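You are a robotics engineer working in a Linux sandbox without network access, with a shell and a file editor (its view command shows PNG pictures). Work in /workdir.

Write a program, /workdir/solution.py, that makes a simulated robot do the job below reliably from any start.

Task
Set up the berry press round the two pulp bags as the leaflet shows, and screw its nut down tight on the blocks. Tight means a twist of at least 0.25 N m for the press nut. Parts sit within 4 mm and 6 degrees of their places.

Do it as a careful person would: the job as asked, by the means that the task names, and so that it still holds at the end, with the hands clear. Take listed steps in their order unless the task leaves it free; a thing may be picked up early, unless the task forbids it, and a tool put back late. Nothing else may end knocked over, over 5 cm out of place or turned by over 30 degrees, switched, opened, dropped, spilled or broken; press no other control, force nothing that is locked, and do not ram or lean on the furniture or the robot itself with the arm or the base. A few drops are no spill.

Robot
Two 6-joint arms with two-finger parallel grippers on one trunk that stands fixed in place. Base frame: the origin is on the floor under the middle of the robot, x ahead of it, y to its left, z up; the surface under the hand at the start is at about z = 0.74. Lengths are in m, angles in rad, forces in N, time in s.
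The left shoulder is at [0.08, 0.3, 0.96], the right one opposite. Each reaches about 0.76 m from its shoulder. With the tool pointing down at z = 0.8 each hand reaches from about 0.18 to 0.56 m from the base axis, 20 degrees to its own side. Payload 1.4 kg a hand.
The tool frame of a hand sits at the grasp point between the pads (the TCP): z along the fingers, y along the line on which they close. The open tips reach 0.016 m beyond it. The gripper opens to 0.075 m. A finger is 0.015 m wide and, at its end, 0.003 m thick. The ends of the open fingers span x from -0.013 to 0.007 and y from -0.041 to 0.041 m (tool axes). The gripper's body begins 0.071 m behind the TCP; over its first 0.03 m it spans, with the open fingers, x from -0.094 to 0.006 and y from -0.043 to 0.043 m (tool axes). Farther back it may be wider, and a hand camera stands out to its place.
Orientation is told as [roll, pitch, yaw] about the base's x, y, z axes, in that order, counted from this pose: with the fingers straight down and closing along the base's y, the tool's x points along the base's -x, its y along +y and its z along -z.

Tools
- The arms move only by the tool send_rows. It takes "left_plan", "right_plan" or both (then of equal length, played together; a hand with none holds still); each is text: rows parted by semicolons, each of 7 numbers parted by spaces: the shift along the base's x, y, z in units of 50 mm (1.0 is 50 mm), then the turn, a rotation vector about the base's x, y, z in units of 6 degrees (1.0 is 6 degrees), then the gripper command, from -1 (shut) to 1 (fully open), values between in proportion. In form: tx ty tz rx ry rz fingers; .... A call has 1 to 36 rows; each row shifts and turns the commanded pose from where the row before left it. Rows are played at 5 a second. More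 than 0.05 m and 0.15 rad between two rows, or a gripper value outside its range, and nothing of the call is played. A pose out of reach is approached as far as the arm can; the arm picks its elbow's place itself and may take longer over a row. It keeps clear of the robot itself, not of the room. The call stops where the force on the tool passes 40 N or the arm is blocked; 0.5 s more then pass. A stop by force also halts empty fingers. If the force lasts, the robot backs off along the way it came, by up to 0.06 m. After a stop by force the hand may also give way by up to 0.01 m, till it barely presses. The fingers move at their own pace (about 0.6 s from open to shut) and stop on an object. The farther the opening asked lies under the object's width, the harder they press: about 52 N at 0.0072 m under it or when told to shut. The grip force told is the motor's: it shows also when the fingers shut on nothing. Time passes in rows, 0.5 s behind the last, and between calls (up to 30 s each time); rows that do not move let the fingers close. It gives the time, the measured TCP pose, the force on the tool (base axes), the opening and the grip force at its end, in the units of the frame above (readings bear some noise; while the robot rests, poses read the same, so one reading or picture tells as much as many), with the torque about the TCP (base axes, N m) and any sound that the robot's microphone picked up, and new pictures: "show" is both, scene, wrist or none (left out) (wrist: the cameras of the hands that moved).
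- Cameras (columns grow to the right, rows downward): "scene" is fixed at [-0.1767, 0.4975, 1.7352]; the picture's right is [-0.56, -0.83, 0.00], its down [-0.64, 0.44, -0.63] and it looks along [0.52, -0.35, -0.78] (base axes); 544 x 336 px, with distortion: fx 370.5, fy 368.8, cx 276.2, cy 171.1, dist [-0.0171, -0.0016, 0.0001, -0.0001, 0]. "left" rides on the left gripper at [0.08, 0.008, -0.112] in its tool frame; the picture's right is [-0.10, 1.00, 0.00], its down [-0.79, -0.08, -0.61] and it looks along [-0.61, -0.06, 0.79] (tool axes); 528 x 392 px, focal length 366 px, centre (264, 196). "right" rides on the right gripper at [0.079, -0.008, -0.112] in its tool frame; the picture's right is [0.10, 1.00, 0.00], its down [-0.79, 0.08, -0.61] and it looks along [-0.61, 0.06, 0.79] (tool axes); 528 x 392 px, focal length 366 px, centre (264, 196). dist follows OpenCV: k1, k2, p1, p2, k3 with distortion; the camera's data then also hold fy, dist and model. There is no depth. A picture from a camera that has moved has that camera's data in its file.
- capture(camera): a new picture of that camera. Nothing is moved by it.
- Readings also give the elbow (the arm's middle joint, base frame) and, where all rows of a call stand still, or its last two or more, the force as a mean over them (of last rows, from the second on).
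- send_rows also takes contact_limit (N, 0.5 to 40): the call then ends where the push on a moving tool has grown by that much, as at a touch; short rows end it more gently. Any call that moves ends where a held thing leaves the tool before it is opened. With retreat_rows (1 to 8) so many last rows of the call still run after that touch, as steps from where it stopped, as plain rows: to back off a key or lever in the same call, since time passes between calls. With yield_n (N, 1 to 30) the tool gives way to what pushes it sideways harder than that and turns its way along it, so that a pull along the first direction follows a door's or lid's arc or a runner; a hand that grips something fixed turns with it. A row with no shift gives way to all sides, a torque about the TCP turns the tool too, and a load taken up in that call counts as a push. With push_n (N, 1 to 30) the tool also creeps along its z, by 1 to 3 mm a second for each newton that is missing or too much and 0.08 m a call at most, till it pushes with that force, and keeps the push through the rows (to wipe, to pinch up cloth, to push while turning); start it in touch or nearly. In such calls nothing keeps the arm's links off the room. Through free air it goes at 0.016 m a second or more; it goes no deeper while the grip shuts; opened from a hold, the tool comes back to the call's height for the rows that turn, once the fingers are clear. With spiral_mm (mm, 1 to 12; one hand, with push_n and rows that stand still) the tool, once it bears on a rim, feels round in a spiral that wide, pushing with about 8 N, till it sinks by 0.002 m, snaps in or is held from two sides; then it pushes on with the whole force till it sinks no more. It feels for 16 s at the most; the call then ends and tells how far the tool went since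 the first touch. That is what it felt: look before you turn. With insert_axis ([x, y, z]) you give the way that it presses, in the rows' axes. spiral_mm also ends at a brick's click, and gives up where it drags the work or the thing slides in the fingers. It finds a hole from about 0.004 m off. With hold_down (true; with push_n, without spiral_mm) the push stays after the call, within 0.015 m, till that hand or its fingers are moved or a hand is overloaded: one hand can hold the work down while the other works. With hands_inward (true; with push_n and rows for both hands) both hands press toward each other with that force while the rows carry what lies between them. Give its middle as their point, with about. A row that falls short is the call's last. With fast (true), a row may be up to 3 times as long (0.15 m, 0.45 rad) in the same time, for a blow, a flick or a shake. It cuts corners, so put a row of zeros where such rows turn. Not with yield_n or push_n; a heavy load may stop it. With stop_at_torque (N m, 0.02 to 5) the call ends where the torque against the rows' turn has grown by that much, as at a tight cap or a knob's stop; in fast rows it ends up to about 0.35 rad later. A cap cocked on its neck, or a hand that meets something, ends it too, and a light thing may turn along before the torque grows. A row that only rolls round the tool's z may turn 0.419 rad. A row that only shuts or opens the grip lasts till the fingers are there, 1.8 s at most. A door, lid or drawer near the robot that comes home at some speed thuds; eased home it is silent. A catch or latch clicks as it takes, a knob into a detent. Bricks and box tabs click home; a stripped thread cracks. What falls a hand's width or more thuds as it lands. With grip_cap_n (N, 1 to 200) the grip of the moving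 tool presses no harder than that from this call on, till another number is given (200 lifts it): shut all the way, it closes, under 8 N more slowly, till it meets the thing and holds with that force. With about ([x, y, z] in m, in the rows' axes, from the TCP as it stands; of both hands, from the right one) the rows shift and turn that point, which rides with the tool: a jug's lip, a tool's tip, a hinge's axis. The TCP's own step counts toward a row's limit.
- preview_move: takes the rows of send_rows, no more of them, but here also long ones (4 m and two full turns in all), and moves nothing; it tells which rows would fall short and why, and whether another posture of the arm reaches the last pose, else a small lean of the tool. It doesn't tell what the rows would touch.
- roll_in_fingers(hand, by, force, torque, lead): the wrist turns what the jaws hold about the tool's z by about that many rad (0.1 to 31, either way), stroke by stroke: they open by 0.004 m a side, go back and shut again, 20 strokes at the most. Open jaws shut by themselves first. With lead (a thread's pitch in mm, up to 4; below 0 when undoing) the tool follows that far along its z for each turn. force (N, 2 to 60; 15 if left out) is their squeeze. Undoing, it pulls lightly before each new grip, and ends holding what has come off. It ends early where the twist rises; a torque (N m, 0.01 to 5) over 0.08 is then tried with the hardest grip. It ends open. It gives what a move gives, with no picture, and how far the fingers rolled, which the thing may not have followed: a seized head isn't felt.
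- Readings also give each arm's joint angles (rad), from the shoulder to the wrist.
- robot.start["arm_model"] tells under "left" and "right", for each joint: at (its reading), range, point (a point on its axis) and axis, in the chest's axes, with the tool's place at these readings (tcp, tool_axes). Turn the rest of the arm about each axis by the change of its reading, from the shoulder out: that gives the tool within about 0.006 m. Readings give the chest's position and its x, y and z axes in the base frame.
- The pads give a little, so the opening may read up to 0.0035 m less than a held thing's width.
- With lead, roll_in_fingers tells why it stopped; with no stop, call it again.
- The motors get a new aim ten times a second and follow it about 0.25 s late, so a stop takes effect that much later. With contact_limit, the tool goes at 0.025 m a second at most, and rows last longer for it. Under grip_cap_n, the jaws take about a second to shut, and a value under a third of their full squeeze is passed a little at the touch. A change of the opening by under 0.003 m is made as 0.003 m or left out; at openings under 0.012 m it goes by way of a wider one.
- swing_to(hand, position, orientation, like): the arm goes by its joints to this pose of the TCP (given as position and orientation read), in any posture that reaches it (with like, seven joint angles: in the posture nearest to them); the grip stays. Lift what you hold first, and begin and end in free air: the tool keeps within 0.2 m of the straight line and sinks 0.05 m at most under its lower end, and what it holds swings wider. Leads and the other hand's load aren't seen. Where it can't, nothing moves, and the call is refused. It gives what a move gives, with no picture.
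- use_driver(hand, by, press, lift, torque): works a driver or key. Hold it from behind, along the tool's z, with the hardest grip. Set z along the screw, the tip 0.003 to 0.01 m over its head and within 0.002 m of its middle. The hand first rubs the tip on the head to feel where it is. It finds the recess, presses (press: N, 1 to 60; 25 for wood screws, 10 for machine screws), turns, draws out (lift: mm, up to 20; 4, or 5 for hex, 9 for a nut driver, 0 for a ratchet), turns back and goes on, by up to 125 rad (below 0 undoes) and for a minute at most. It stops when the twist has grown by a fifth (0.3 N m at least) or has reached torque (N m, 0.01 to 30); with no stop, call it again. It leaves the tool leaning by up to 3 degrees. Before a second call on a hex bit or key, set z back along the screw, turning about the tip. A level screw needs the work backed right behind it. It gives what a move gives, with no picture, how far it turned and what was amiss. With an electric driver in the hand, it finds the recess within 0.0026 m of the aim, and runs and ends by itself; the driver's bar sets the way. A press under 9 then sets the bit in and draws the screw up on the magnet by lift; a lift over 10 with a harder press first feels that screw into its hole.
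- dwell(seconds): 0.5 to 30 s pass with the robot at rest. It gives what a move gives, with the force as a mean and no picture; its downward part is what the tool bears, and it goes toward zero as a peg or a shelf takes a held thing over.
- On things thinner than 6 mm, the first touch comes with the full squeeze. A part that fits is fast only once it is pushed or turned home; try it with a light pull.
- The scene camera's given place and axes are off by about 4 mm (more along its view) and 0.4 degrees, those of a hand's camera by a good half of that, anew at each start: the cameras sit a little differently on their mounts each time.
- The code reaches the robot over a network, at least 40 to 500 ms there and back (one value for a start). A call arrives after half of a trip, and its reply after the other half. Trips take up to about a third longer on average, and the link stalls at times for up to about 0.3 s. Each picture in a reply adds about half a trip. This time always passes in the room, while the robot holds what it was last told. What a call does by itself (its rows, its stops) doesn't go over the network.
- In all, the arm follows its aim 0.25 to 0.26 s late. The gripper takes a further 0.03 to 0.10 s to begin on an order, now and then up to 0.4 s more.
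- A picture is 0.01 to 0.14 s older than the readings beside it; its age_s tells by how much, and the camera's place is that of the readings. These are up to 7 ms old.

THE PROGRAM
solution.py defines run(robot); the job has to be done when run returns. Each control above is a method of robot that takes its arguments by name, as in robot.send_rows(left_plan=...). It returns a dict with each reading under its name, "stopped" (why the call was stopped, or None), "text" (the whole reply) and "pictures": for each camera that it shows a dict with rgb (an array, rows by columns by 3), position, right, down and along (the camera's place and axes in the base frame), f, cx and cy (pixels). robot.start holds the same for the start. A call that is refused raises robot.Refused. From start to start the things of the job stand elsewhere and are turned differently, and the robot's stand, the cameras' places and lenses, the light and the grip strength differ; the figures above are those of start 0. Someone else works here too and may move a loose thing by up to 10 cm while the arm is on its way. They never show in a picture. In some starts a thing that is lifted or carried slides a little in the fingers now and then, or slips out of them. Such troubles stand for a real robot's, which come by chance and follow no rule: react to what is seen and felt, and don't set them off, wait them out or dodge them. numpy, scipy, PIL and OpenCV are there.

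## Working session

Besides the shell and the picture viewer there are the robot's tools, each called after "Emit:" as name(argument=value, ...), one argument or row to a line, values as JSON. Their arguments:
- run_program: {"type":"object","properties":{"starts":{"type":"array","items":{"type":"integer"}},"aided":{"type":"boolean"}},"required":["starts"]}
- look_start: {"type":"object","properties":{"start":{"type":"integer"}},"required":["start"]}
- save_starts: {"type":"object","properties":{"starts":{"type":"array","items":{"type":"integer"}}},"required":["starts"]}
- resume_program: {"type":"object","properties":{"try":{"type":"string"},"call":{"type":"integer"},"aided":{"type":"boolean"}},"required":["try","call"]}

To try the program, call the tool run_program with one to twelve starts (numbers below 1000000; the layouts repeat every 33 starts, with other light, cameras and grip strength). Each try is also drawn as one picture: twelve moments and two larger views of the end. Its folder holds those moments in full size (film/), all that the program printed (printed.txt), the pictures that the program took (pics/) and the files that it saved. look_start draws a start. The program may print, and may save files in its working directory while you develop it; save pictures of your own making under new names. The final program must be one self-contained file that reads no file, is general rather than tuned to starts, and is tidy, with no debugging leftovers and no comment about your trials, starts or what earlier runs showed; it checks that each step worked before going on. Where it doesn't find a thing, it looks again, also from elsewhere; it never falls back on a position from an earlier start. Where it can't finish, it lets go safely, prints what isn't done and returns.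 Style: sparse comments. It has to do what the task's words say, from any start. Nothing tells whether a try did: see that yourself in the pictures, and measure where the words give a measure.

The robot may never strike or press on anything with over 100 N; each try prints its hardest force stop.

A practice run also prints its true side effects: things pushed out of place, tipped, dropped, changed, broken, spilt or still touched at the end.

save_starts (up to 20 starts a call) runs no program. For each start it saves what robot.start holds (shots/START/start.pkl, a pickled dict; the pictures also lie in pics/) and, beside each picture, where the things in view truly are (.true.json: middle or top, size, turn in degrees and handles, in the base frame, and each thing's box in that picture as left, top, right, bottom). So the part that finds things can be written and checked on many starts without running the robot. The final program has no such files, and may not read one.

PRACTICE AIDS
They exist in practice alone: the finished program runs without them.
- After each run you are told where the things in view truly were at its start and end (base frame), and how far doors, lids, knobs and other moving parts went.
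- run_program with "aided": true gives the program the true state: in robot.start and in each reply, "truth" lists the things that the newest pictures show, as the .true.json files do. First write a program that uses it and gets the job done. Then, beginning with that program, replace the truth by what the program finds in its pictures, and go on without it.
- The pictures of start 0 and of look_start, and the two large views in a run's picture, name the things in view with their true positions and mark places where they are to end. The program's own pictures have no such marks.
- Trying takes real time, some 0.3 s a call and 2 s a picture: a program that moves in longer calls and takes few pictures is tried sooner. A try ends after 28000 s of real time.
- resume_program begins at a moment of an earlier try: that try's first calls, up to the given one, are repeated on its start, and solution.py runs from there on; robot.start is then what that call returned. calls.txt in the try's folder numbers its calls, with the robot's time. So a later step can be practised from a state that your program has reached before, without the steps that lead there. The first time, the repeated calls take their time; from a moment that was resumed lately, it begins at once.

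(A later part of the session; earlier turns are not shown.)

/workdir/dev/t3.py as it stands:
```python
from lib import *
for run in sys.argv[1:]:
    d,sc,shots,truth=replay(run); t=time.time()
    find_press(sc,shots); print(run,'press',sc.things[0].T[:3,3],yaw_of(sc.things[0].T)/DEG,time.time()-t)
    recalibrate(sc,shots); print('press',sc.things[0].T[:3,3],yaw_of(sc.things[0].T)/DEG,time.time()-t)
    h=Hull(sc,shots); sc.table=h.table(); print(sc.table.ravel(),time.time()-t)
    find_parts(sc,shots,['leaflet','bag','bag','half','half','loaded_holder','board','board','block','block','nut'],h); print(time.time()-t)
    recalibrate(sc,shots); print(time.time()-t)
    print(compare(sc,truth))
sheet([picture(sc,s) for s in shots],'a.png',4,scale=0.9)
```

```bash
cd /workdir/dev; python t3.py 010_start32 011_start7 011_start11 011_start12 011_start20 011_start26 | grep -v '^[0-9.]*$' | cut -c1-330
```

```text
010_start32 press [0.547 0.131 0.74 ] -0.35778959561919416 1.2859044075012207
press [0.549 0.127 0.74 ] -0.6242649669359926 1.6952893733978271
[ 0.285 -0.475  0.99   0.74 ] 2.2296605110168457
leaflet [(0.25, 0.67), (0.23, 0.34), (0.23, 0.2), (0.22, 0.21)]
bag [(0.57, 0.78), (0.57, 0.8), (0.48, 0.8), (0.48, 0.78)]
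bag [(0.57, 0.78), (0.48, 0.78), (0.44, 0.54), (0.43, 0.35)]
half [(0.34, 0.71), (0.3, 0.6), (0.26, 0.52), (0.25, 0.53)]
half [(0.25, 0.53), (0.23, 0.04), (0.19, 0.02), (0.18, 0.41)]
loaded_holder [(0.56, 0.69), (0.42, 0.71), (0.41, 0.2), (0.4, 0.23)]
board [(0.64, 0.76), (0.56, 0.7), (0.52, 0.76), (0.52, 0.41)]
board [(0.56, 0.7), (0.49, 0.7), (0.49, 0.46), (0.48, 0.7)]
block [(0.69, 0.8), (0.67, 0.76), (0.5, 0.77), (0.48, 0.48)]
block [(0.67, 0.76), (0.5, 0.77), (0.45, 0.53), (0.41, 0.44)]
nut [(0.55, 0.69), (0.49, 0.45), (0.49, 0.47), (0.49, 0.44)]
bag [ 9.7 -5.2] -0.9 | half [ 7.4 -3.9] -0.4 | staple MISSING | board [11.6 -2.3] -0.2 | block [ 6.4 -2.1] -0.7 | bag [12.7 -4.7] -0.5 | half [12.8 -4.6] -0.2 | staple MISSING | board [13.4 -1.7] -0.5 | block [ 6.5 -2.9] -0.5 | nut [10.7 -3.3] -0.8 | holder [ 8.7 -3.3] -0.8 | leaflet [13.5 -6.6] -0.0
011_start7 press [ 0.444 -0.069  0.74 ] 0.760334231281131 0.96305251121521
press [ 0.444 -0.069  0.74 ] 0.8325030038483757 1.3882479667663574
[ 0.18  -0.67   0.895  0.54 ] 1.9240634441375732
leaflet [(0.23, 0.36), (0.22, 0.11), (0.22, 0.1), (0.22, 0.14)]
bag [(0.67, 0.79), (0.59, 0.81), (0.55, 0.8), (0.53, 0.79)]
bag [(0.67, 0.79), (0.55, 0.8), (0.53, 0.79), (0.48, 0.23)]
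half [(0.42, 0.63), (0.36, 0.4), (0.32, 0.39), (0.3, 0.46)]
half [(0.3, 0.46), (0.3, 0.61), (0.27, 0.44), (0.27, 0.32)]
loaded_holder [(0.56, 0.61), (0.47, 0.22), (0.46, 0.2), (0.44, 0.22)]
board [(0.68, 0.71), (0.59, 0.72), (0.59, 0.72), (0.58, 0.44)]
board [(0.68, 0.71), (0.58, 0.44), (0.57, 0.39), (0.57, 0.71)]
block [(0.84, 0.7), (0.69, 0.67), (0.57, 0.48), (0.55, 0.69)]
block [(0.69, 0.67), (0.54, 0.66), (0.47, 0.34), (0.47, 0.65)]
nut [(0.56, 0.69), (0.51, 0.44), (0.51, 0.69), (0.49, 0.44)]
bag [8.9 0.2] 0.7 | half [10.5  1.6] 0.9 | staple MISSING | board [3.2 0.2] 0.6 | block [ 9.8 -2.2] 1.4 | bag [4.4 2.3] 1.0 | half [1.3 4.7] 0.3 | staple MISSING | board [1.  0.7] 0.8 | block [10.9 -1.7] 0.3 | nut [5.1 0.1] 0.9 | holder [ 8.3 -0.7] 0.2 | leaflet [5.  6.6] 0.5
011_start11 press [0.546 0.034 0.74 ] 0.14850318708167182 1.04677414894104
press [0.547 0.034 0.74 ] 0.1741765371448253 1.553020715713501
[ 0.285 -0.565  0.985  0.645] 2.1305949687957764
leaflet [(0.27, 0.17), (0.24, 0.22), (0.23, 0.22), (0.23, 0.3)]
bag [(0.66, 0.79), (0.58, 0.8), (0.57, 0.76), (0.52, 0.46)]
bag [(0.57, 0.76), (0.49, 0.77), (0.48, 0.58), (0.45, 0.24)]
half [(0.34, 0.67), (0.31, 0.66), (0.3, 0.67), (0.29, 0.37)]
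half [(0.31, 0.66), (0.29, 0.37), (0.26, 0.49), (0.26, 0.37)]
loaded_holder [(0.63, 0.69), (0.51, 0.22), (0.47, 0.19), (0.44, 0.19)]
board [(0.64, 0.72), (0.6, 0.72), (0.59, 0.72), (0.58, 0.75)]
board [(0.64, 0.72), (0.6, 0.72), (0.59, 0.72), (0.51, 0.44)]
block [(0.73, 0.75), (0.68, 0.73), (0.54, 0.73), (0.52, 0.55)]
block [(0.68, 0.73), (0.54, 0.73), (0.52, 0.55), (0.46, 0.36)]
nut [(0.54, 0.68), (0.47, 0.46), (0.47, 0.48), (0.47, 0.49)]
bag [8.8 3.9] 0.1 | half [10.5  2.5] -0.2 | staple MISSING | board [7.1 3.6] 0.0 | block [9.4 4.4] 0.6 | bag [7.9 4.5] 0.2 | half [7.5 4.4] 0.0 | staple MISSING | board [6.6 4.1] 0.4 | block [10.   3.2] 0.0 | holder [8.3 2.9] 0.2 | leaflet [21.7  5.7] -3.5 | nut [8.2 3.3] 0.2
011_start12 press [ 0.49  -0.119  0.74 ] 0.18037386078000733 1.0127151012420654
press [ 0.489 -0.12   0.74 ] 0.09669671827578258 1.4530508518218994
[ 0.23  -0.725  0.93   0.49 ] 2.0201058387756348
leaflet [(0.26, 0.73), (0.23, 0.14), (0.22, 0.34), (0.22, 0.14)]
bag [(0.64, 0.79), (0.62, 0.8), (0.57, 0.79), (0.55, 0.78)]
bag [(0.64, 0.79), (0.57, 0.79), (0.5, 0.49), (0.48, 0.29)]
half [(0.4, 0.65), (0.36, 0.48), (0.31, 0.43), (0.29, 0.36)]
half [(0.27, 0.56), (0.27, 0.66), (0.22, 0.41), (0.21, 0.49)]
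loaded_holder [(0.54, 0.57), (0.46, 0.58), (0.45, 0.18), (0.45, 0.21)]
board [(0.7, 0.74), (0.7, 0.74), (0.61, 0.74), (0.59, 0.74)]
board [(0.7, 0.74), (0.59, 0.74), (0.57, 0.46), (0.56, 0.55)]
block [(0.71, 0.78), (0.69, 0.78), (0.51, 0.5), (0.51, 0.78)]
block [(0.69, 0.78), (0.49, 0.59), (0.48, 0.32), (0.45, 0.78)]
nut [(0.54, 0.65), (0.47, 0.44), (0.45, 0.65), (0.45, 0.45)]
bag [0.8 1.3] -0.5 | half [0.1 0.3] 0.0 | staple MISSING | board [0.5 0.9] 0.2 | block [0.1 0.3] 0.5 | bag [0.4 1. ] 0.3 | half [-1.5  1.7] 0.3 | staple MISSING | board [-0.3  1.7] 0.3 | block [0.6 0.1] -0.5 | nut [-0.2  0.7] 0.1 | holder [0.2 0. ] 0.3 | leaflet [0.7 1.7] -0.3
011_start20 press [0.492 0.029 0.74 ] -0.19028446425326176 0.9525415897369385
press [0.492 0.03  0.74 ] -0.08935204396630458 1.3676934242248535
[ 0.23  -0.57   0.93   0.635] 1.9390480518341064
leaflet [(0.25, 0.68), (0.24, 0.28), (0.22, 0.14), (0.22, 0.19)]
bag [(0.6, 0.75), (0.53, 0.79), (0.5, 0.75), (0.46, 0.8)]
bag [(0.6, 0.75), (0.5, 0.75), (0.45, 0.74), (0.42, 0.33)]
half [(0.29, 0.6), (0.27, 0.68), (0.26, 0.53), (0.24, 0.4)]
half [(0.29, 0.6), (0.26, 0.53), (0.24, 0.4), (0.22, 0.29)]
loaded_holder [(0.52, 0.7), (0.5, 0.23), (0.42, 0.19), (0.42, 0.22)]
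board [(0.71, 0.73), (0.59, 0.73), (0.59, 0.72), (0.56, 0.73)]
board [(0.71, 0.73), (0.59, 0.73), (0.59, 0.72), (0.53, 0.46)]
block [(0.62, 0.8), (0.58, 0.78), (0.5, 0.58), (0.46, 0.8)]
block [(0.58, 0.78), (0.43, 0.61), (0.4, 0.78), (0.4, 0.8)]
nut [(0.63, 0.67), (0.51, 0.47), (0.51, 0.47), (0.5, 0.45)]
bag [ 0.8 -1.3] -0.0 | half [0.1 0. ] -0.0 | staple MISSING | board [ 0.8 -0.1] -0.2 | block [ 0.  -0.1] -0.2 | bag [ 1.1 -0.4] -0.6 | half [ 1.  -0.5] 0.3 | staple MISSING | board [1.5 1.5] -0.3 | block [ 0.4 -0.8] -0.0 | holder [0.2 0.1] 0.1 | leaflet [ 2.6 -0. ] -0.1 | nut [ 0.7 -0. ] -0.0
011_start26 press [ 0.541 -0.068  0.74 ] -0.00847985936541161 0.9658818244934082
press [ 0.54  -0.069  0.74 ] 0.01730928696640904 1.4628431797027588
[ 0.28  -0.675  0.98   0.535] 2.013975143432617
leaflet [(0.24, 0.71), (0.2, 0.12), (0.2, 0.17), (0.2, 0.24)]
bag [(0.5, 0.69), (0.46, 0.77), (0.45, 0.73), (0.42, 0.76)]
bag [(0.5, 0.69), (0.45, 0.73), (0.4, 0.46), (0.39, 0.27)]
half [(0.38, 0.62), (0.36, 0.63), (0.36, 0.49), (0.31, 0.53)]
half [(0.38, 0.62), (0.31, 0.53), (0.31, 0.55), (0.27, 0.53)]
loaded_holder [(0.51, 0.74), (0.42, 0.22), (0.42, 0.19), (0.41, 0.19)]
board [(0.67, 0.71), (0.66, 0.74), (0.57, 0.74), (0.55, 0.72)]
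board [(0.67, 0.71), (0.55, 0.72), (0.51, 0.45), (0.5, 0.71)]
block [(0.68, 0.73), (0.63, 0.69), (0.52, 0.69), (0.49, 0.66)]
block [(0.63, 0.69), (0.52, 0.69), (0.48, 0.41), (0.44, 0.3)]
nut [(0.52, 0.68), (0.45, 0.41), (0.43, 0.68), (0.43, 0.41)]
bag [-0.4  0.9] 0.8 | half [-1.  -0.3] 0.2 | staple MISSING | board [0.6 1.8] -0.6 | block [-0.6  0.8] -0.3 | bag [0.3 1.7] 0.6 | half [-0.4  0.9] -0.5 | staple MISSING | board [0.2 1.9] -0.8 | block [-0.4  1.6] 0.3 | nut [0.1 1.5] -0.4 | holder [-0.   1.4] 0.1 | leaflet [0.9 1.3] -0.1
```

View /workdir/v/a.png

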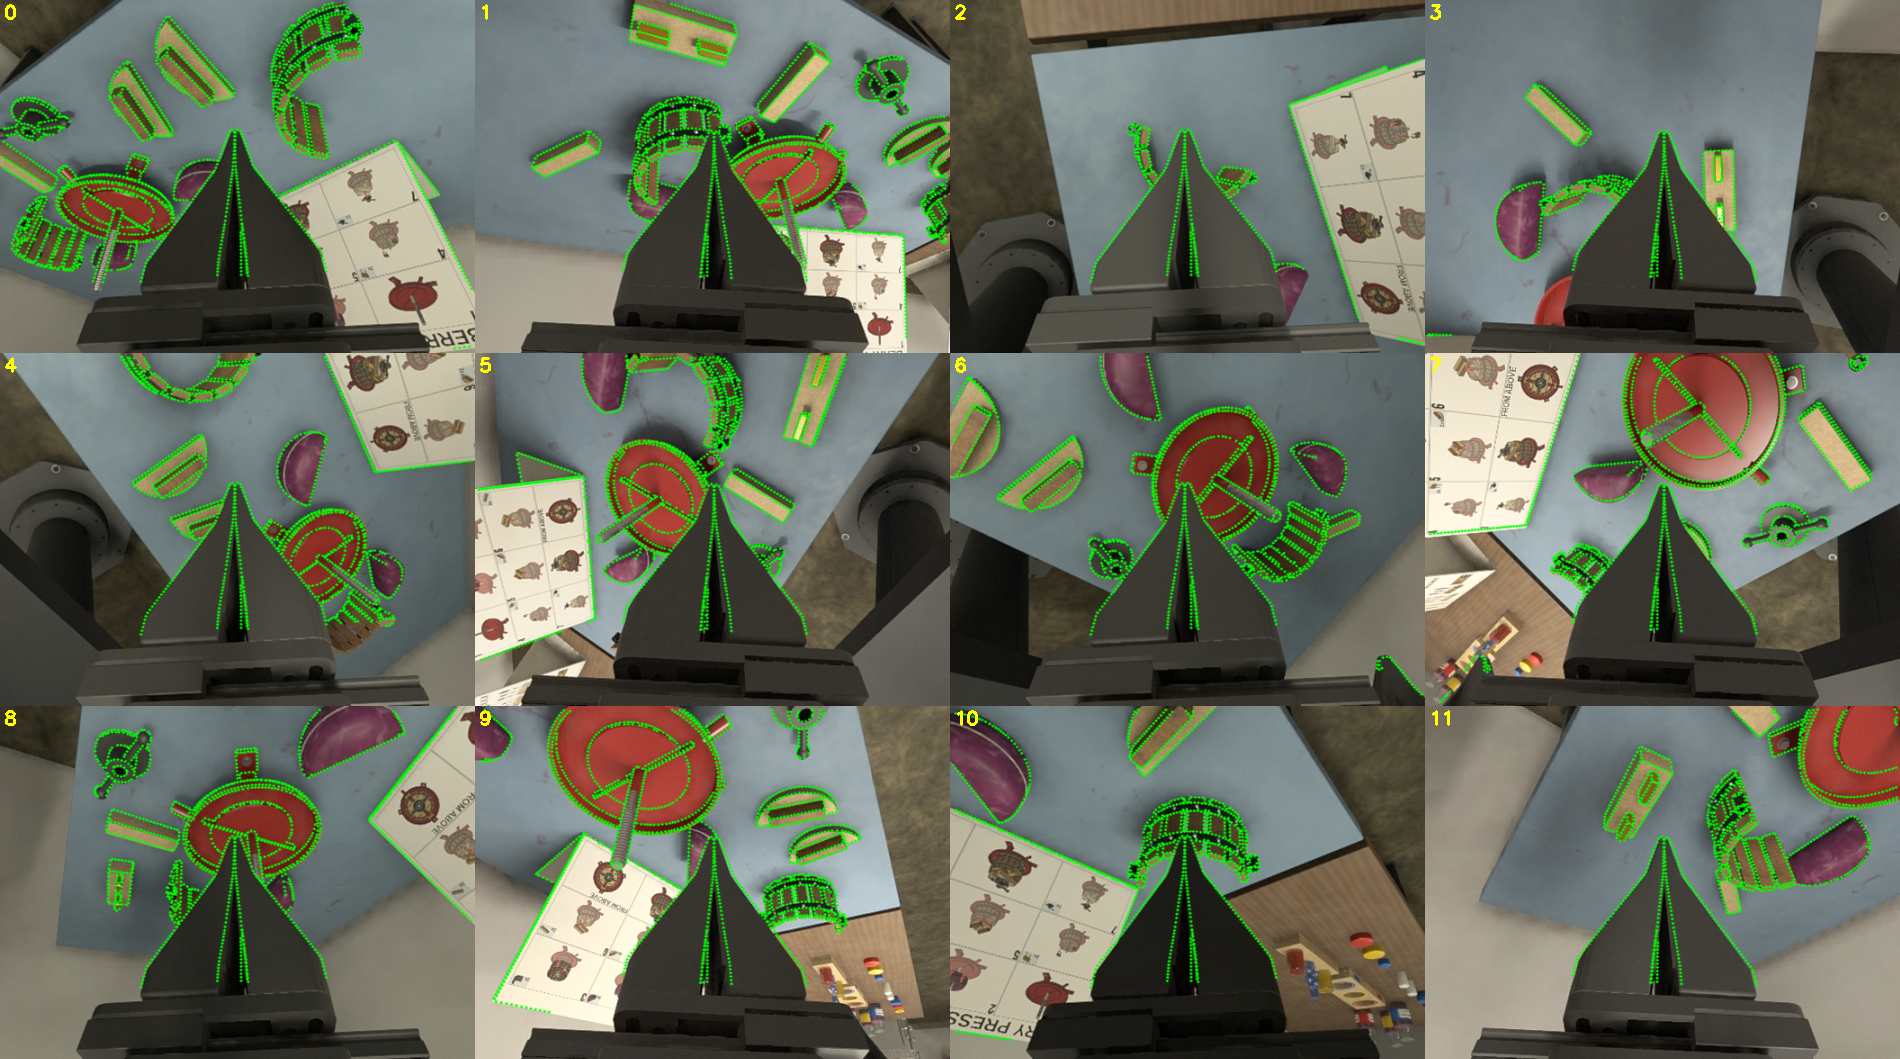

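```bash
cd /workdir; wc -l src/*.py dev/lib.py; cat src/p1_base.py src/p2_mesh.py src/p3_shapes.py
```

```text
  106 src/p1_base.py
  163 src/p2_mesh.py
  104 src/p3_shapes.py
   79 src/p4_view.py
   94 src/p5_arm.py
   88 src/p6_drive.py
  178 src/p7_scene.py
  132 src/p8_find.py
   41 dev/lib.py
  985 total
"""Sets up the berry press as its leaflet shows, and screws the nut down.

Models of the parts are matched to the edges in the wrist pictures. One Kalman filter keeps the parts' poses
and the arms' calibration, and every grip and path is chosen by checking reach and clearance against them.
"""
import itertools
import math

import cv2
import numpy as np
from scipy.linalg import block_diag
from scipy.spatial import cKDTree
from scipy.spatial.transform import Rotation

MM = 1e-3
DEG = math.pi / 180
TABLE = 0.74
SIDES = ("left", "right")
X, Y, UP = np.eye(3)
DOWN = np.diag([-1.0, 1.0, -1.0])


class Trouble(Exception):
    pass


# ---------------------------------------------------------------- geometry

def rot(v):
    v = np.array(v, float)
    return Rotation.from_rotvec(v.reshape(-1, 3)).as_matrix().reshape(v.shape + (3,))


def turn(axis, angle):
    return rot(np.multiply.outer(angle, axis))


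def rotvec(R):
    return Rotation.from_matrix(R.reshape(-1, 3, 3)).as_rotvec().reshape(R.shape[:-1])


def pose(R=np.eye(3), p=(0, 0, 0)):
    T = np.zeros(np.broadcast_shapes(R.shape[:-2], np.shape(p)[:-1]) + (4, 4))
    T[..., :3, :3], T[..., :3, 3], T[..., 3, 3] = R, p, 1
    return T


def flat(x, y, z, yaw=0.0):
    return pose(turn(UP, yaw), np.stack(np.broadcast_arrays(x, y, z), -1))


def inv(T):
    R = T[..., :3, :3].swapaxes(-1, -2)
    return pose(R, -(R @ T[..., :3, 3:])[..., 0])


def apply(T, P):
    return P @ T[..., :3, :3].swapaxes(-1, -2) + (T[..., :3, 3] if np.ndim(P) == 1 else T[..., None, :3, 3])


def shifted(T, d):
    return pose(T[..., :3, :3], T[..., :3, 3] + d)


def nudged(T, d):
    return pose(rot(d[..., 3:]) @ T[..., :3, :3], T[..., :3, 3] + d[..., :3])


def gap(A, B):
    """The shift and turn that take pose A to pose B."""
    return np.concatenate([B[..., :3, 3] - A[..., :3, 3], rotvec(B[..., :3, :3] @ A[..., :3, :3].swapaxes(-1, -2))], -1)


def between(A, B, count):
    return nudged(A, np.linspace(0, 1, count)[:, None] * gap(A, B))


def yaw_of(T):
    return math.atan2(T[1, 0], T[0, 0])


def lean_of(T):
    return math.acos(np.clip(T[2, 2], -1, 1))


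def wrap(a):
    return (a + math.pi) % (2 * math.pi) - math.pi


def norm(v):
    return np.linalg.norm(v, axis=-1)


def unit(v):
    return v / np.maximum(norm(v), 1e-12)[..., None]


def carried(arm):
    """Takes a twist about one point to the same twist about a point `arm` away."""
    A = np.eye(6)
    A[:3, 3:] = np.cross(arm, np.eye(3))
    return A


def spread(shift, angle):
    return np.diag(np.r_[np.broadcast_to(shift, 3) * MM, np.broadcast_to(angle, 3) * DEG] ** 2)

# ---------------------------------------------------------------- meshes

BLUE, RED, PURPLE, WOOD, BRASS, DARK, WHITE, UNSEEN, STEEL = range(9)


def prism(outline, z0, z1):
    return np.array([[(x, y, z) for x, y in outline] for z in (z0, z1)], float)


def box(x0, x1, y0, y1, z0, z1):
    return prism([(x0, y0), (x1, y0), (x1, y1), (x0, y1)], z0, z1)


def lathe(profile, n):
    a = np.arange(n) * 2 * math.pi / n
    return np.array([np.c_[r * np.cos(a), r * np.sin(a), np.full(n, z)] for r, z in profile])


def moved(rings, p=(0, 0, 0), degrees=(0, 0, 0)):
    return rings @ rot(np.multiply(degrees, DEG)).T + p


class Shape:
    """A mesh made of solids; each solid is a stack of closed rings (in mm) and a material."""

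    def __init__(self, solids):
        verts, quads, edges, owner, stuff, first = [], [], [], [], [], [0]
        for k, (rings, material) in enumerate(solids):
            rings = np.concatenate([rings[:1] * 0 + rings[0].mean(0), rings, rings[:1] * 0 + rings[-1].mean(0)]) * MM
            m, n = rings.shape[:2]
            v = np.arange(m * n).reshape(m, n)
            w = np.roll(v, -1, 1)
            q = np.stack([v[:-1], w[:-1], w[1:], v[1:]], -1).reshape(-1, 4)
            P = rings.reshape(-1, 3)[q]
            if (np.cross(P[:, 2] - P[:, 0], P[:, 3] - P[:, 1]) * P.mean(1)).sum() < 0:
                q = q[:, ::-1]
            f = v[:-1] + first[-1]
            v0 = sum(map(len, verts))
            edges += [np.stack([v[1:-1] + v0, w[1:-1] + v0, f[:-1], f[1:]], -1).reshape(-1, 4),
                      np.stack([v[1:-2] + v0, v[2:-1] + v0, f[1:-1], np.roll(f, 1, 1)[1:-1]], -1).reshape(-1, 4)]
            verts.append(rings.reshape(-1, 3))
            quads.append(q + v0)
            owner += [k] * len(q)
            stuff += [material] * len(q)
            first.append(first[-1] + len(q))
        self.verts, self.quads, self.edges = np.vstack(verts), np.vstack(quads), np.vstack(edges)
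        self.owner, self.stuff, self.first = np.array(owner), np.array(stuff), first
        P = self.verts[self.quads]
        self.cross = np.cross(P[:, 2] - P[:, 0], P[:, 3] - P[:, 1])
        self.normals, self.middles = unit(self.cross), P.mean(1)
        self.sharp = (self.normals[self.edges[:, 2]] * self.normals[self.edges[:, 3]]).sum(1) < 0.6
        self.lo, self.hi = self.verts.min(0), self.verts.max(0)
        self.centre = (self.lo + self.hi) / 2
        self.radius = norm(self.verts - self.centre).max()
        self.clouds, self.tree = {}, None

    def cloud(self, step):
        """Evenly spread surface points, with their normals and materials."""
        if step not in self.clouds:
            rng = np.random.default_rng(0)
            area = norm(self.cross) / 2
            f = rng.choice(len(area), int(8 * area.sum() / step ** 2) + 50, p=area / area.sum())
            s, t = rng.random((2, len(f), 1))
            a, b, c, d = self.verts[self.quads[f]].transpose(1, 0, 2)
            P = (a * (1 - s) + b * s) * (1 - t) + (d * (1 - s) + c * s) * t
            cell = np.c_[np.floor(P / step), np.round(self.normals[f] * 0.7)]
            keep = np.unique(cell, axis=0, return_index=True)[1]
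            self.clouds[step] = P[keep], self.normals[f[keep]], self.stuff[f[keep]]
        return self.clouds[step]

    def distance(self, P, far):
        if self.tree is None:
            self.tree = cKDTree(self.cloud(max(1.2 * MM, self.radius / 70))[0], balanced_tree=False)
        d = np.full(P.shape[:-1], far)
        near = ((P > self.lo - far) & (P < self.hi + far)).all(-1)
        d[near] = np.minimum(self.tree.query(P[near], eps=0.1, distance_upper_bound=far)[0], far)
        return d


class Render:
    """What a camera sees of some (shape, pose) pairs: a face per pixel, and the visible edges."""

    def __init__(self, view, eye, things):
        self.view, self.things = view, things
        h, w = view.size
        self.face = np.full((h, w), -1, np.int32)
        self.near = np.zeros((h, w), np.float32)
        self.seen, planes, stuff, thing, solid, base = {}, [], [], [], [], 0
        us, vs = (np.arange(w, dtype=np.float32) - view.cx) / view.f, (np.arange(h, dtype=np.float32) - view.cy) / view.f
        for k, (shape, T) in enumerate(things):
            M = inv(eye) @ T
            c = apply(M, shape.centre)
            if (abs(c[0]) - c[2] * w / 2 / view.f > 1.3 * shape.radius
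                    or abs(c[1]) - c[2] * h / 2 / view.f > 1.2 * shape.radius):
                continue
            V, N, C = apply(M, shape.verts), shape.normals @ M[:3, :3].T, apply(M, shape.middles)
            offset = (N * C).sum(1)
            front = offset < -1e-7
            plane = (N / np.where(front, offset, -1.0)[:, None]).astype(np.float32)
            pix = np.clip(view.project(V), -3000, 3000)[shape.quads]
            drawn = (front & (V[shape.quads, 2].min(1) > 0.008) & (pix.max(1) > 0).all(1) & (pix.min(1) < (w, h)).all(1))
            for a, b in zip(shape.first, shape.first[1:]):
                fs = a + np.flatnonzero(drawn[a:b])
                if not len(fs):
                    continue
                fs = fs[np.argsort(-norm(C[fs]))]
                x0, y0 = np.maximum(pix[fs].min((0, 1)), 0).astype(int)
                x1, y1 = np.minimum(pix[fs].max((0, 1)) + 2, (w, h)).astype(int)
                ids = np.full((y1 - y0, x1 - x0), -1, np.int32)
                for f, poly in zip(fs.tolist(), np.round((pix[fs] - (x0, y0)) * 8).astype(np.int32)):
                    cv2.fillConvexPoly(ids, poly, f, 8, 3)
                near = plane[ids, 0] * us[x0:x1] + plane[ids, 1] * vs[y0:y1, None] + plane[ids, 2]
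                near = np.minimum(near, 1 / V[shape.quads[fs], 2].min())
                win = (ids >= 0) & (near > self.near[y0:y1, x0:x1])
                self.near[y0:y1, x0:x1][win] = near[win]
                self.face[y0:y1, x0:x1][win] = ids[win] + base
            self.seen[k] = V, C, front, base
            planes.append(plane)
            stuff.append(shape.stuff)
            thing.append(np.full(len(N), k))
            solid.append(shape.owner + base)
            base += len(N)
        self.planes = np.vstack(planes + [np.zeros((1, 3))])
        self.stuff = np.concatenate(stuff + [[BLUE]])
        self.thing = np.concatenate(thing + [[-1]])
        self.solid = np.concatenate(solid + [[-1]])

    def at(self, pix):
        h, w = self.view.size
        return self.face[np.clip(np.round(pix[:, 1]).astype(int), 0, h - 1), np.clip(np.round(pix[:, 0]).astype(int), 0, w - 1)]

    def edges(self, k, step=4.0):
        """Points on thing k's visible edges: own coordinates, outward picture normals, materials within and without."""
        if k not in self.seen:
            return None
        shape, view = self.things[k][0], self.view
        V, C, front, base = self.seen[k]
        E = shape.edges
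        fa, fb = front[E[:, 2]], front[E[:, 3]]
        E = E[((fa != fb) | (fa & shape.sharp)) & (V[E[:, :2], 2].min(1) > 0.02) & (shape.stuff[E[:, 2]] != UNSEEN)]
        A, B = view.project(V[E[:, 0]]), view.project(V[E[:, 1]])
        count = np.diff(np.floor(np.r_[0, np.cumsum(np.minimum(norm(B - A), 800))] / step)).astype(int)
        i = np.repeat(np.arange(len(E)), count)
        t = ((np.arange(len(i)) - np.repeat(np.cumsum(count) - count, count) + 0.5) / count[i])[:, None]
        E, along = E[i], unit(B - A)[i]
        P = V[E[:, 0]] * (1 - t) + V[E[:, 1]] * t
        pix = view.project(P)
        own = np.where(front[E[:, 2]], E[:, 2], E[:, 3])
        n = along[:, ::-1] * (1, -1)
        n *= np.where(((view.project(C[own]) - pix) * n).sum(1) > 0, -1, 1)[:, None]
        inner, outer = self.at(pix - 1.8 * n), self.at(pix + 2.2 * n)
        ok = view.inside(pix, 3) & (self.solid[inner] == shape.owner[own] + base)
        for f in (np.where(self.solid[inner] == self.solid[outer], inner, -1), outer):
            ok &= (self.planes[f] * P).sum(1) * (1 - 0.005 / P[:, 2]) < 1
        ok &= self.stuff[outer] != UNSEEN
        if not ok.any():
            return None
        E, t = E[ok], t[ok]
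        return dict(points=shape.verts[E[:, 0]] * (1 - t) + shape.verts[E[:, 1]] * t, normal=n[ok], ends=E[:, :2], t=t,
                    inner=shape.stuff[own[ok]], outer=self.stuff[outer[ok]], behind=self.thing[outer[ok]],
                    solid=shape.owner[own[ok]], rim=front[E[:, 2]] != front[E[:, 3]])



# ---------------------------------------------------------------- the things (mm)
# Half-round parts have their origin at the middle of their circle and bulge toward +x.

FLOOR, PLATFORM, SPINDLE_TOP = 38.5, 42.2, 193.0
BAG_HEIGHT, BOARD_HEIGHT, BLOCK_HEIGHT = 62.0, 36.0, 26.0
SOCKET = np.array([11.5, 83.2, 79.5])
STAVES = (np.arange(8) - 3.5) * 22.0
HANDLE_HEIGHT = 26.2


def segment(radius, chord, z):
    a = np.linspace(-1, 1, 17) * math.acos(chord / radius)
    return np.c_[radius * np.cos(a), radius * np.sin(a), np.full(17, z)]


def press_solids():
    yield lathe([(97.2, 34.2), (105.1, 54), (100.9, 54), (100.7, FLOOR)], 48), RED
    yield lathe([(63.8, FLOOR), (63.8, PLATFORM)], 40), RED
    yield box(-81.5, 81.5, -1.2, 1.2, FLOOR, 47.8), RED
    yield lathe([(7.5, PLATFORM), (7.5, SPINDLE_TOP - 4), (5.6, SPINDLE_TOP)], 16), STEEL
    yield moved(lathe([(7.8, 0), (7.8, 24.7)], 16), (-103.8, 0, 38.8), (0, -106, 0)), RED
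    for a in (0, 120, 240):
        yield moved(box(78, 121.1, -13.9, 13.9, 0, 6.4), degrees=(0, 0, a)), RED
        yield moved(box(78, 88.4, -10.9, 10.9, 6.4, 34.2), degrees=(0, 0, a)), RED


def bag_solids():
    profile = [(7, 0.3), (3, 6), (0.8, 14), (0, 28), (0.2, 42), (1.2, 52), (3, 58), (9, BAG_HEIGHT)]
    yield np.array([segment(62.1 - inset, 9.9 + inset, z) for inset, z in profile]), PURPLE


def half_solids():
    for a in STAVES:
        yield moved(box(66.2, 74.8, -10.5, 10.5, 0.5, 94.7), degrees=(0, 0, a)), WOOD
    for z in (14.2, 66.3):
        section = np.array([(74.8, 0, z), (77.7, 0, z), (77.7, 0, z + 12.1), (74.8, 0, z + 12.1)])
        yield np.array([moved(section, degrees=(0, 0, a)) for a in np.linspace(-85.4, 85.4, 17)]), DARK
    for sign in (-1, 1):
        yield moved(lathe([(6.8, -19.8), (6.8, 0), (4.6, 0), (4.6, -19)], 16), SOCKET * (1, sign, 1)), DARK


def board_solids():
    yield np.array([segment(63.1, 8.9, z) for z in (0.5, 14)]), WOOD
    yield box(25.4, 42.6, -40.7, 40.7, 14, 35.8), WOOD


def staple_solids():
    yield box(-16.3, 16.3, -4.4, 4.4, 24, 43.8), BRASS
    for x in (-SOCKET[0], SOCKET[0]):
        yield moved(lathe([(2.5, 0), (2.5, 24)], 10), (x, 0, 0)), BRASS


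def nut_solids():
    yield lathe([(34.1, 0.3), (34.1, 5.9)], 32), DARK
    yield lathe([(16.9, 5.9), (16.9, 36), (8.2, 36), (8.2, 7)], 24), DARK
    ball = [(8.3 * math.cos(a * DEG), 53 + 8.3 * math.sin(a * DEG)) for a in (-25, 0, 25, 50, 75)]
    for a in (-90, 90):
        yield moved(lathe([(5, 16), (5, 46.4)] + ball, 12), (0, 0, HANDLE_HEIGHT), (0, a, 0)), DARK


def holder_solids(loaded):
    yield box(-55.9, 55.9, -20, 20, 0.4, 27.9), WOOD
    for x in (-33, 33) if loaded else ():
        yield box(x - 16.3, x + 16.3, -4.4, 4.4, 28, 47.8), BRASS


def leaflet_solids():
    yield np.array([[(x, -96, 3), (x, -93, 2), (x, 58, 263), (x, 55, 265)] for x in (-210, 210)], float), WHITE
    yield box(-210, 210, -94, 96, 0, 3), WHITE


def finger_solids(sign):
    rings = [(16, 7.5, -3, 0.2, 2), (6, 7.5, -12, 0, 4), (-12, 7.5, -25, 0.5, 7), (-40, 8, -52, 2.5, 18),
             (-53, 8.5, -74, 3.6, 23), (-62, 8.5, -92, 3.8, 23)]
    yield np.array([[(a, c, z), (a, d, z), (b, d, z), (b, c, z)] for z, a, b, c, d in rings]) * (1, sign, 1), DARK
    yield box(-92, 9, -36, 24, -72, -60) * (1, sign, 1), UNSEEN


def palm_solids():
    yield box(-94, 6, -44, 44, -88, -71), UNSEEN
    yield box(-92, -70, -16, 16, -112, -88), UNSEEN
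    yield moved(lathe([(30, -192), (30, -88)], 12), (-44, 0, 0)), UNSEEN


def camera_solids(sign):
    yield moved(box(-16, 80, -4, 4, -126, -118), degrees=(0, 0, sign * 5)), UNSEEN
    yield moved(moved(box(-11, 11, -11, 11, -11, 11), degrees=(0, -37.7, 0)), (88, 0, -122), (0, 0, sign * 5.7)), UNSEEN


def wrist_solids():
    yield moved(lathe([(33, 30), (33, 90)], 12), degrees=(0, 90, 0)), UNSEEN
    yield box(-35, 50, -38, 38, 30, 105), UNSEEN


SHAPES = {name: Shape(solids) for name, solids in dict(
    press=press_solids(), bag=bag_solids(), half=half_solids(), board=board_solids(), staple=staple_solids(),
    nut=nut_solids(), block=[(box(-54.8, 54.8, -12.8, 12.8, 0.5, 25.8), WOOD)], holder=holder_solids(False),
    loaded_holder=holder_solids(True), leaflet=leaflet_solids(),
    finger_a=finger_solids(1), finger_b=finger_solids(-1), palm=palm_solids(),
    left_camera=camera_solids(1), right_camera=camera_solids(-1), wrist=wrist_solids(),
    link=[(lathe([(42, -35), (42, 50), (34, 90), (34, 250)], 10), UNSEEN)],
    shelf=[(box(-80, 160, -430, 430, 830, 890), UNSEEN)]).items()}
```

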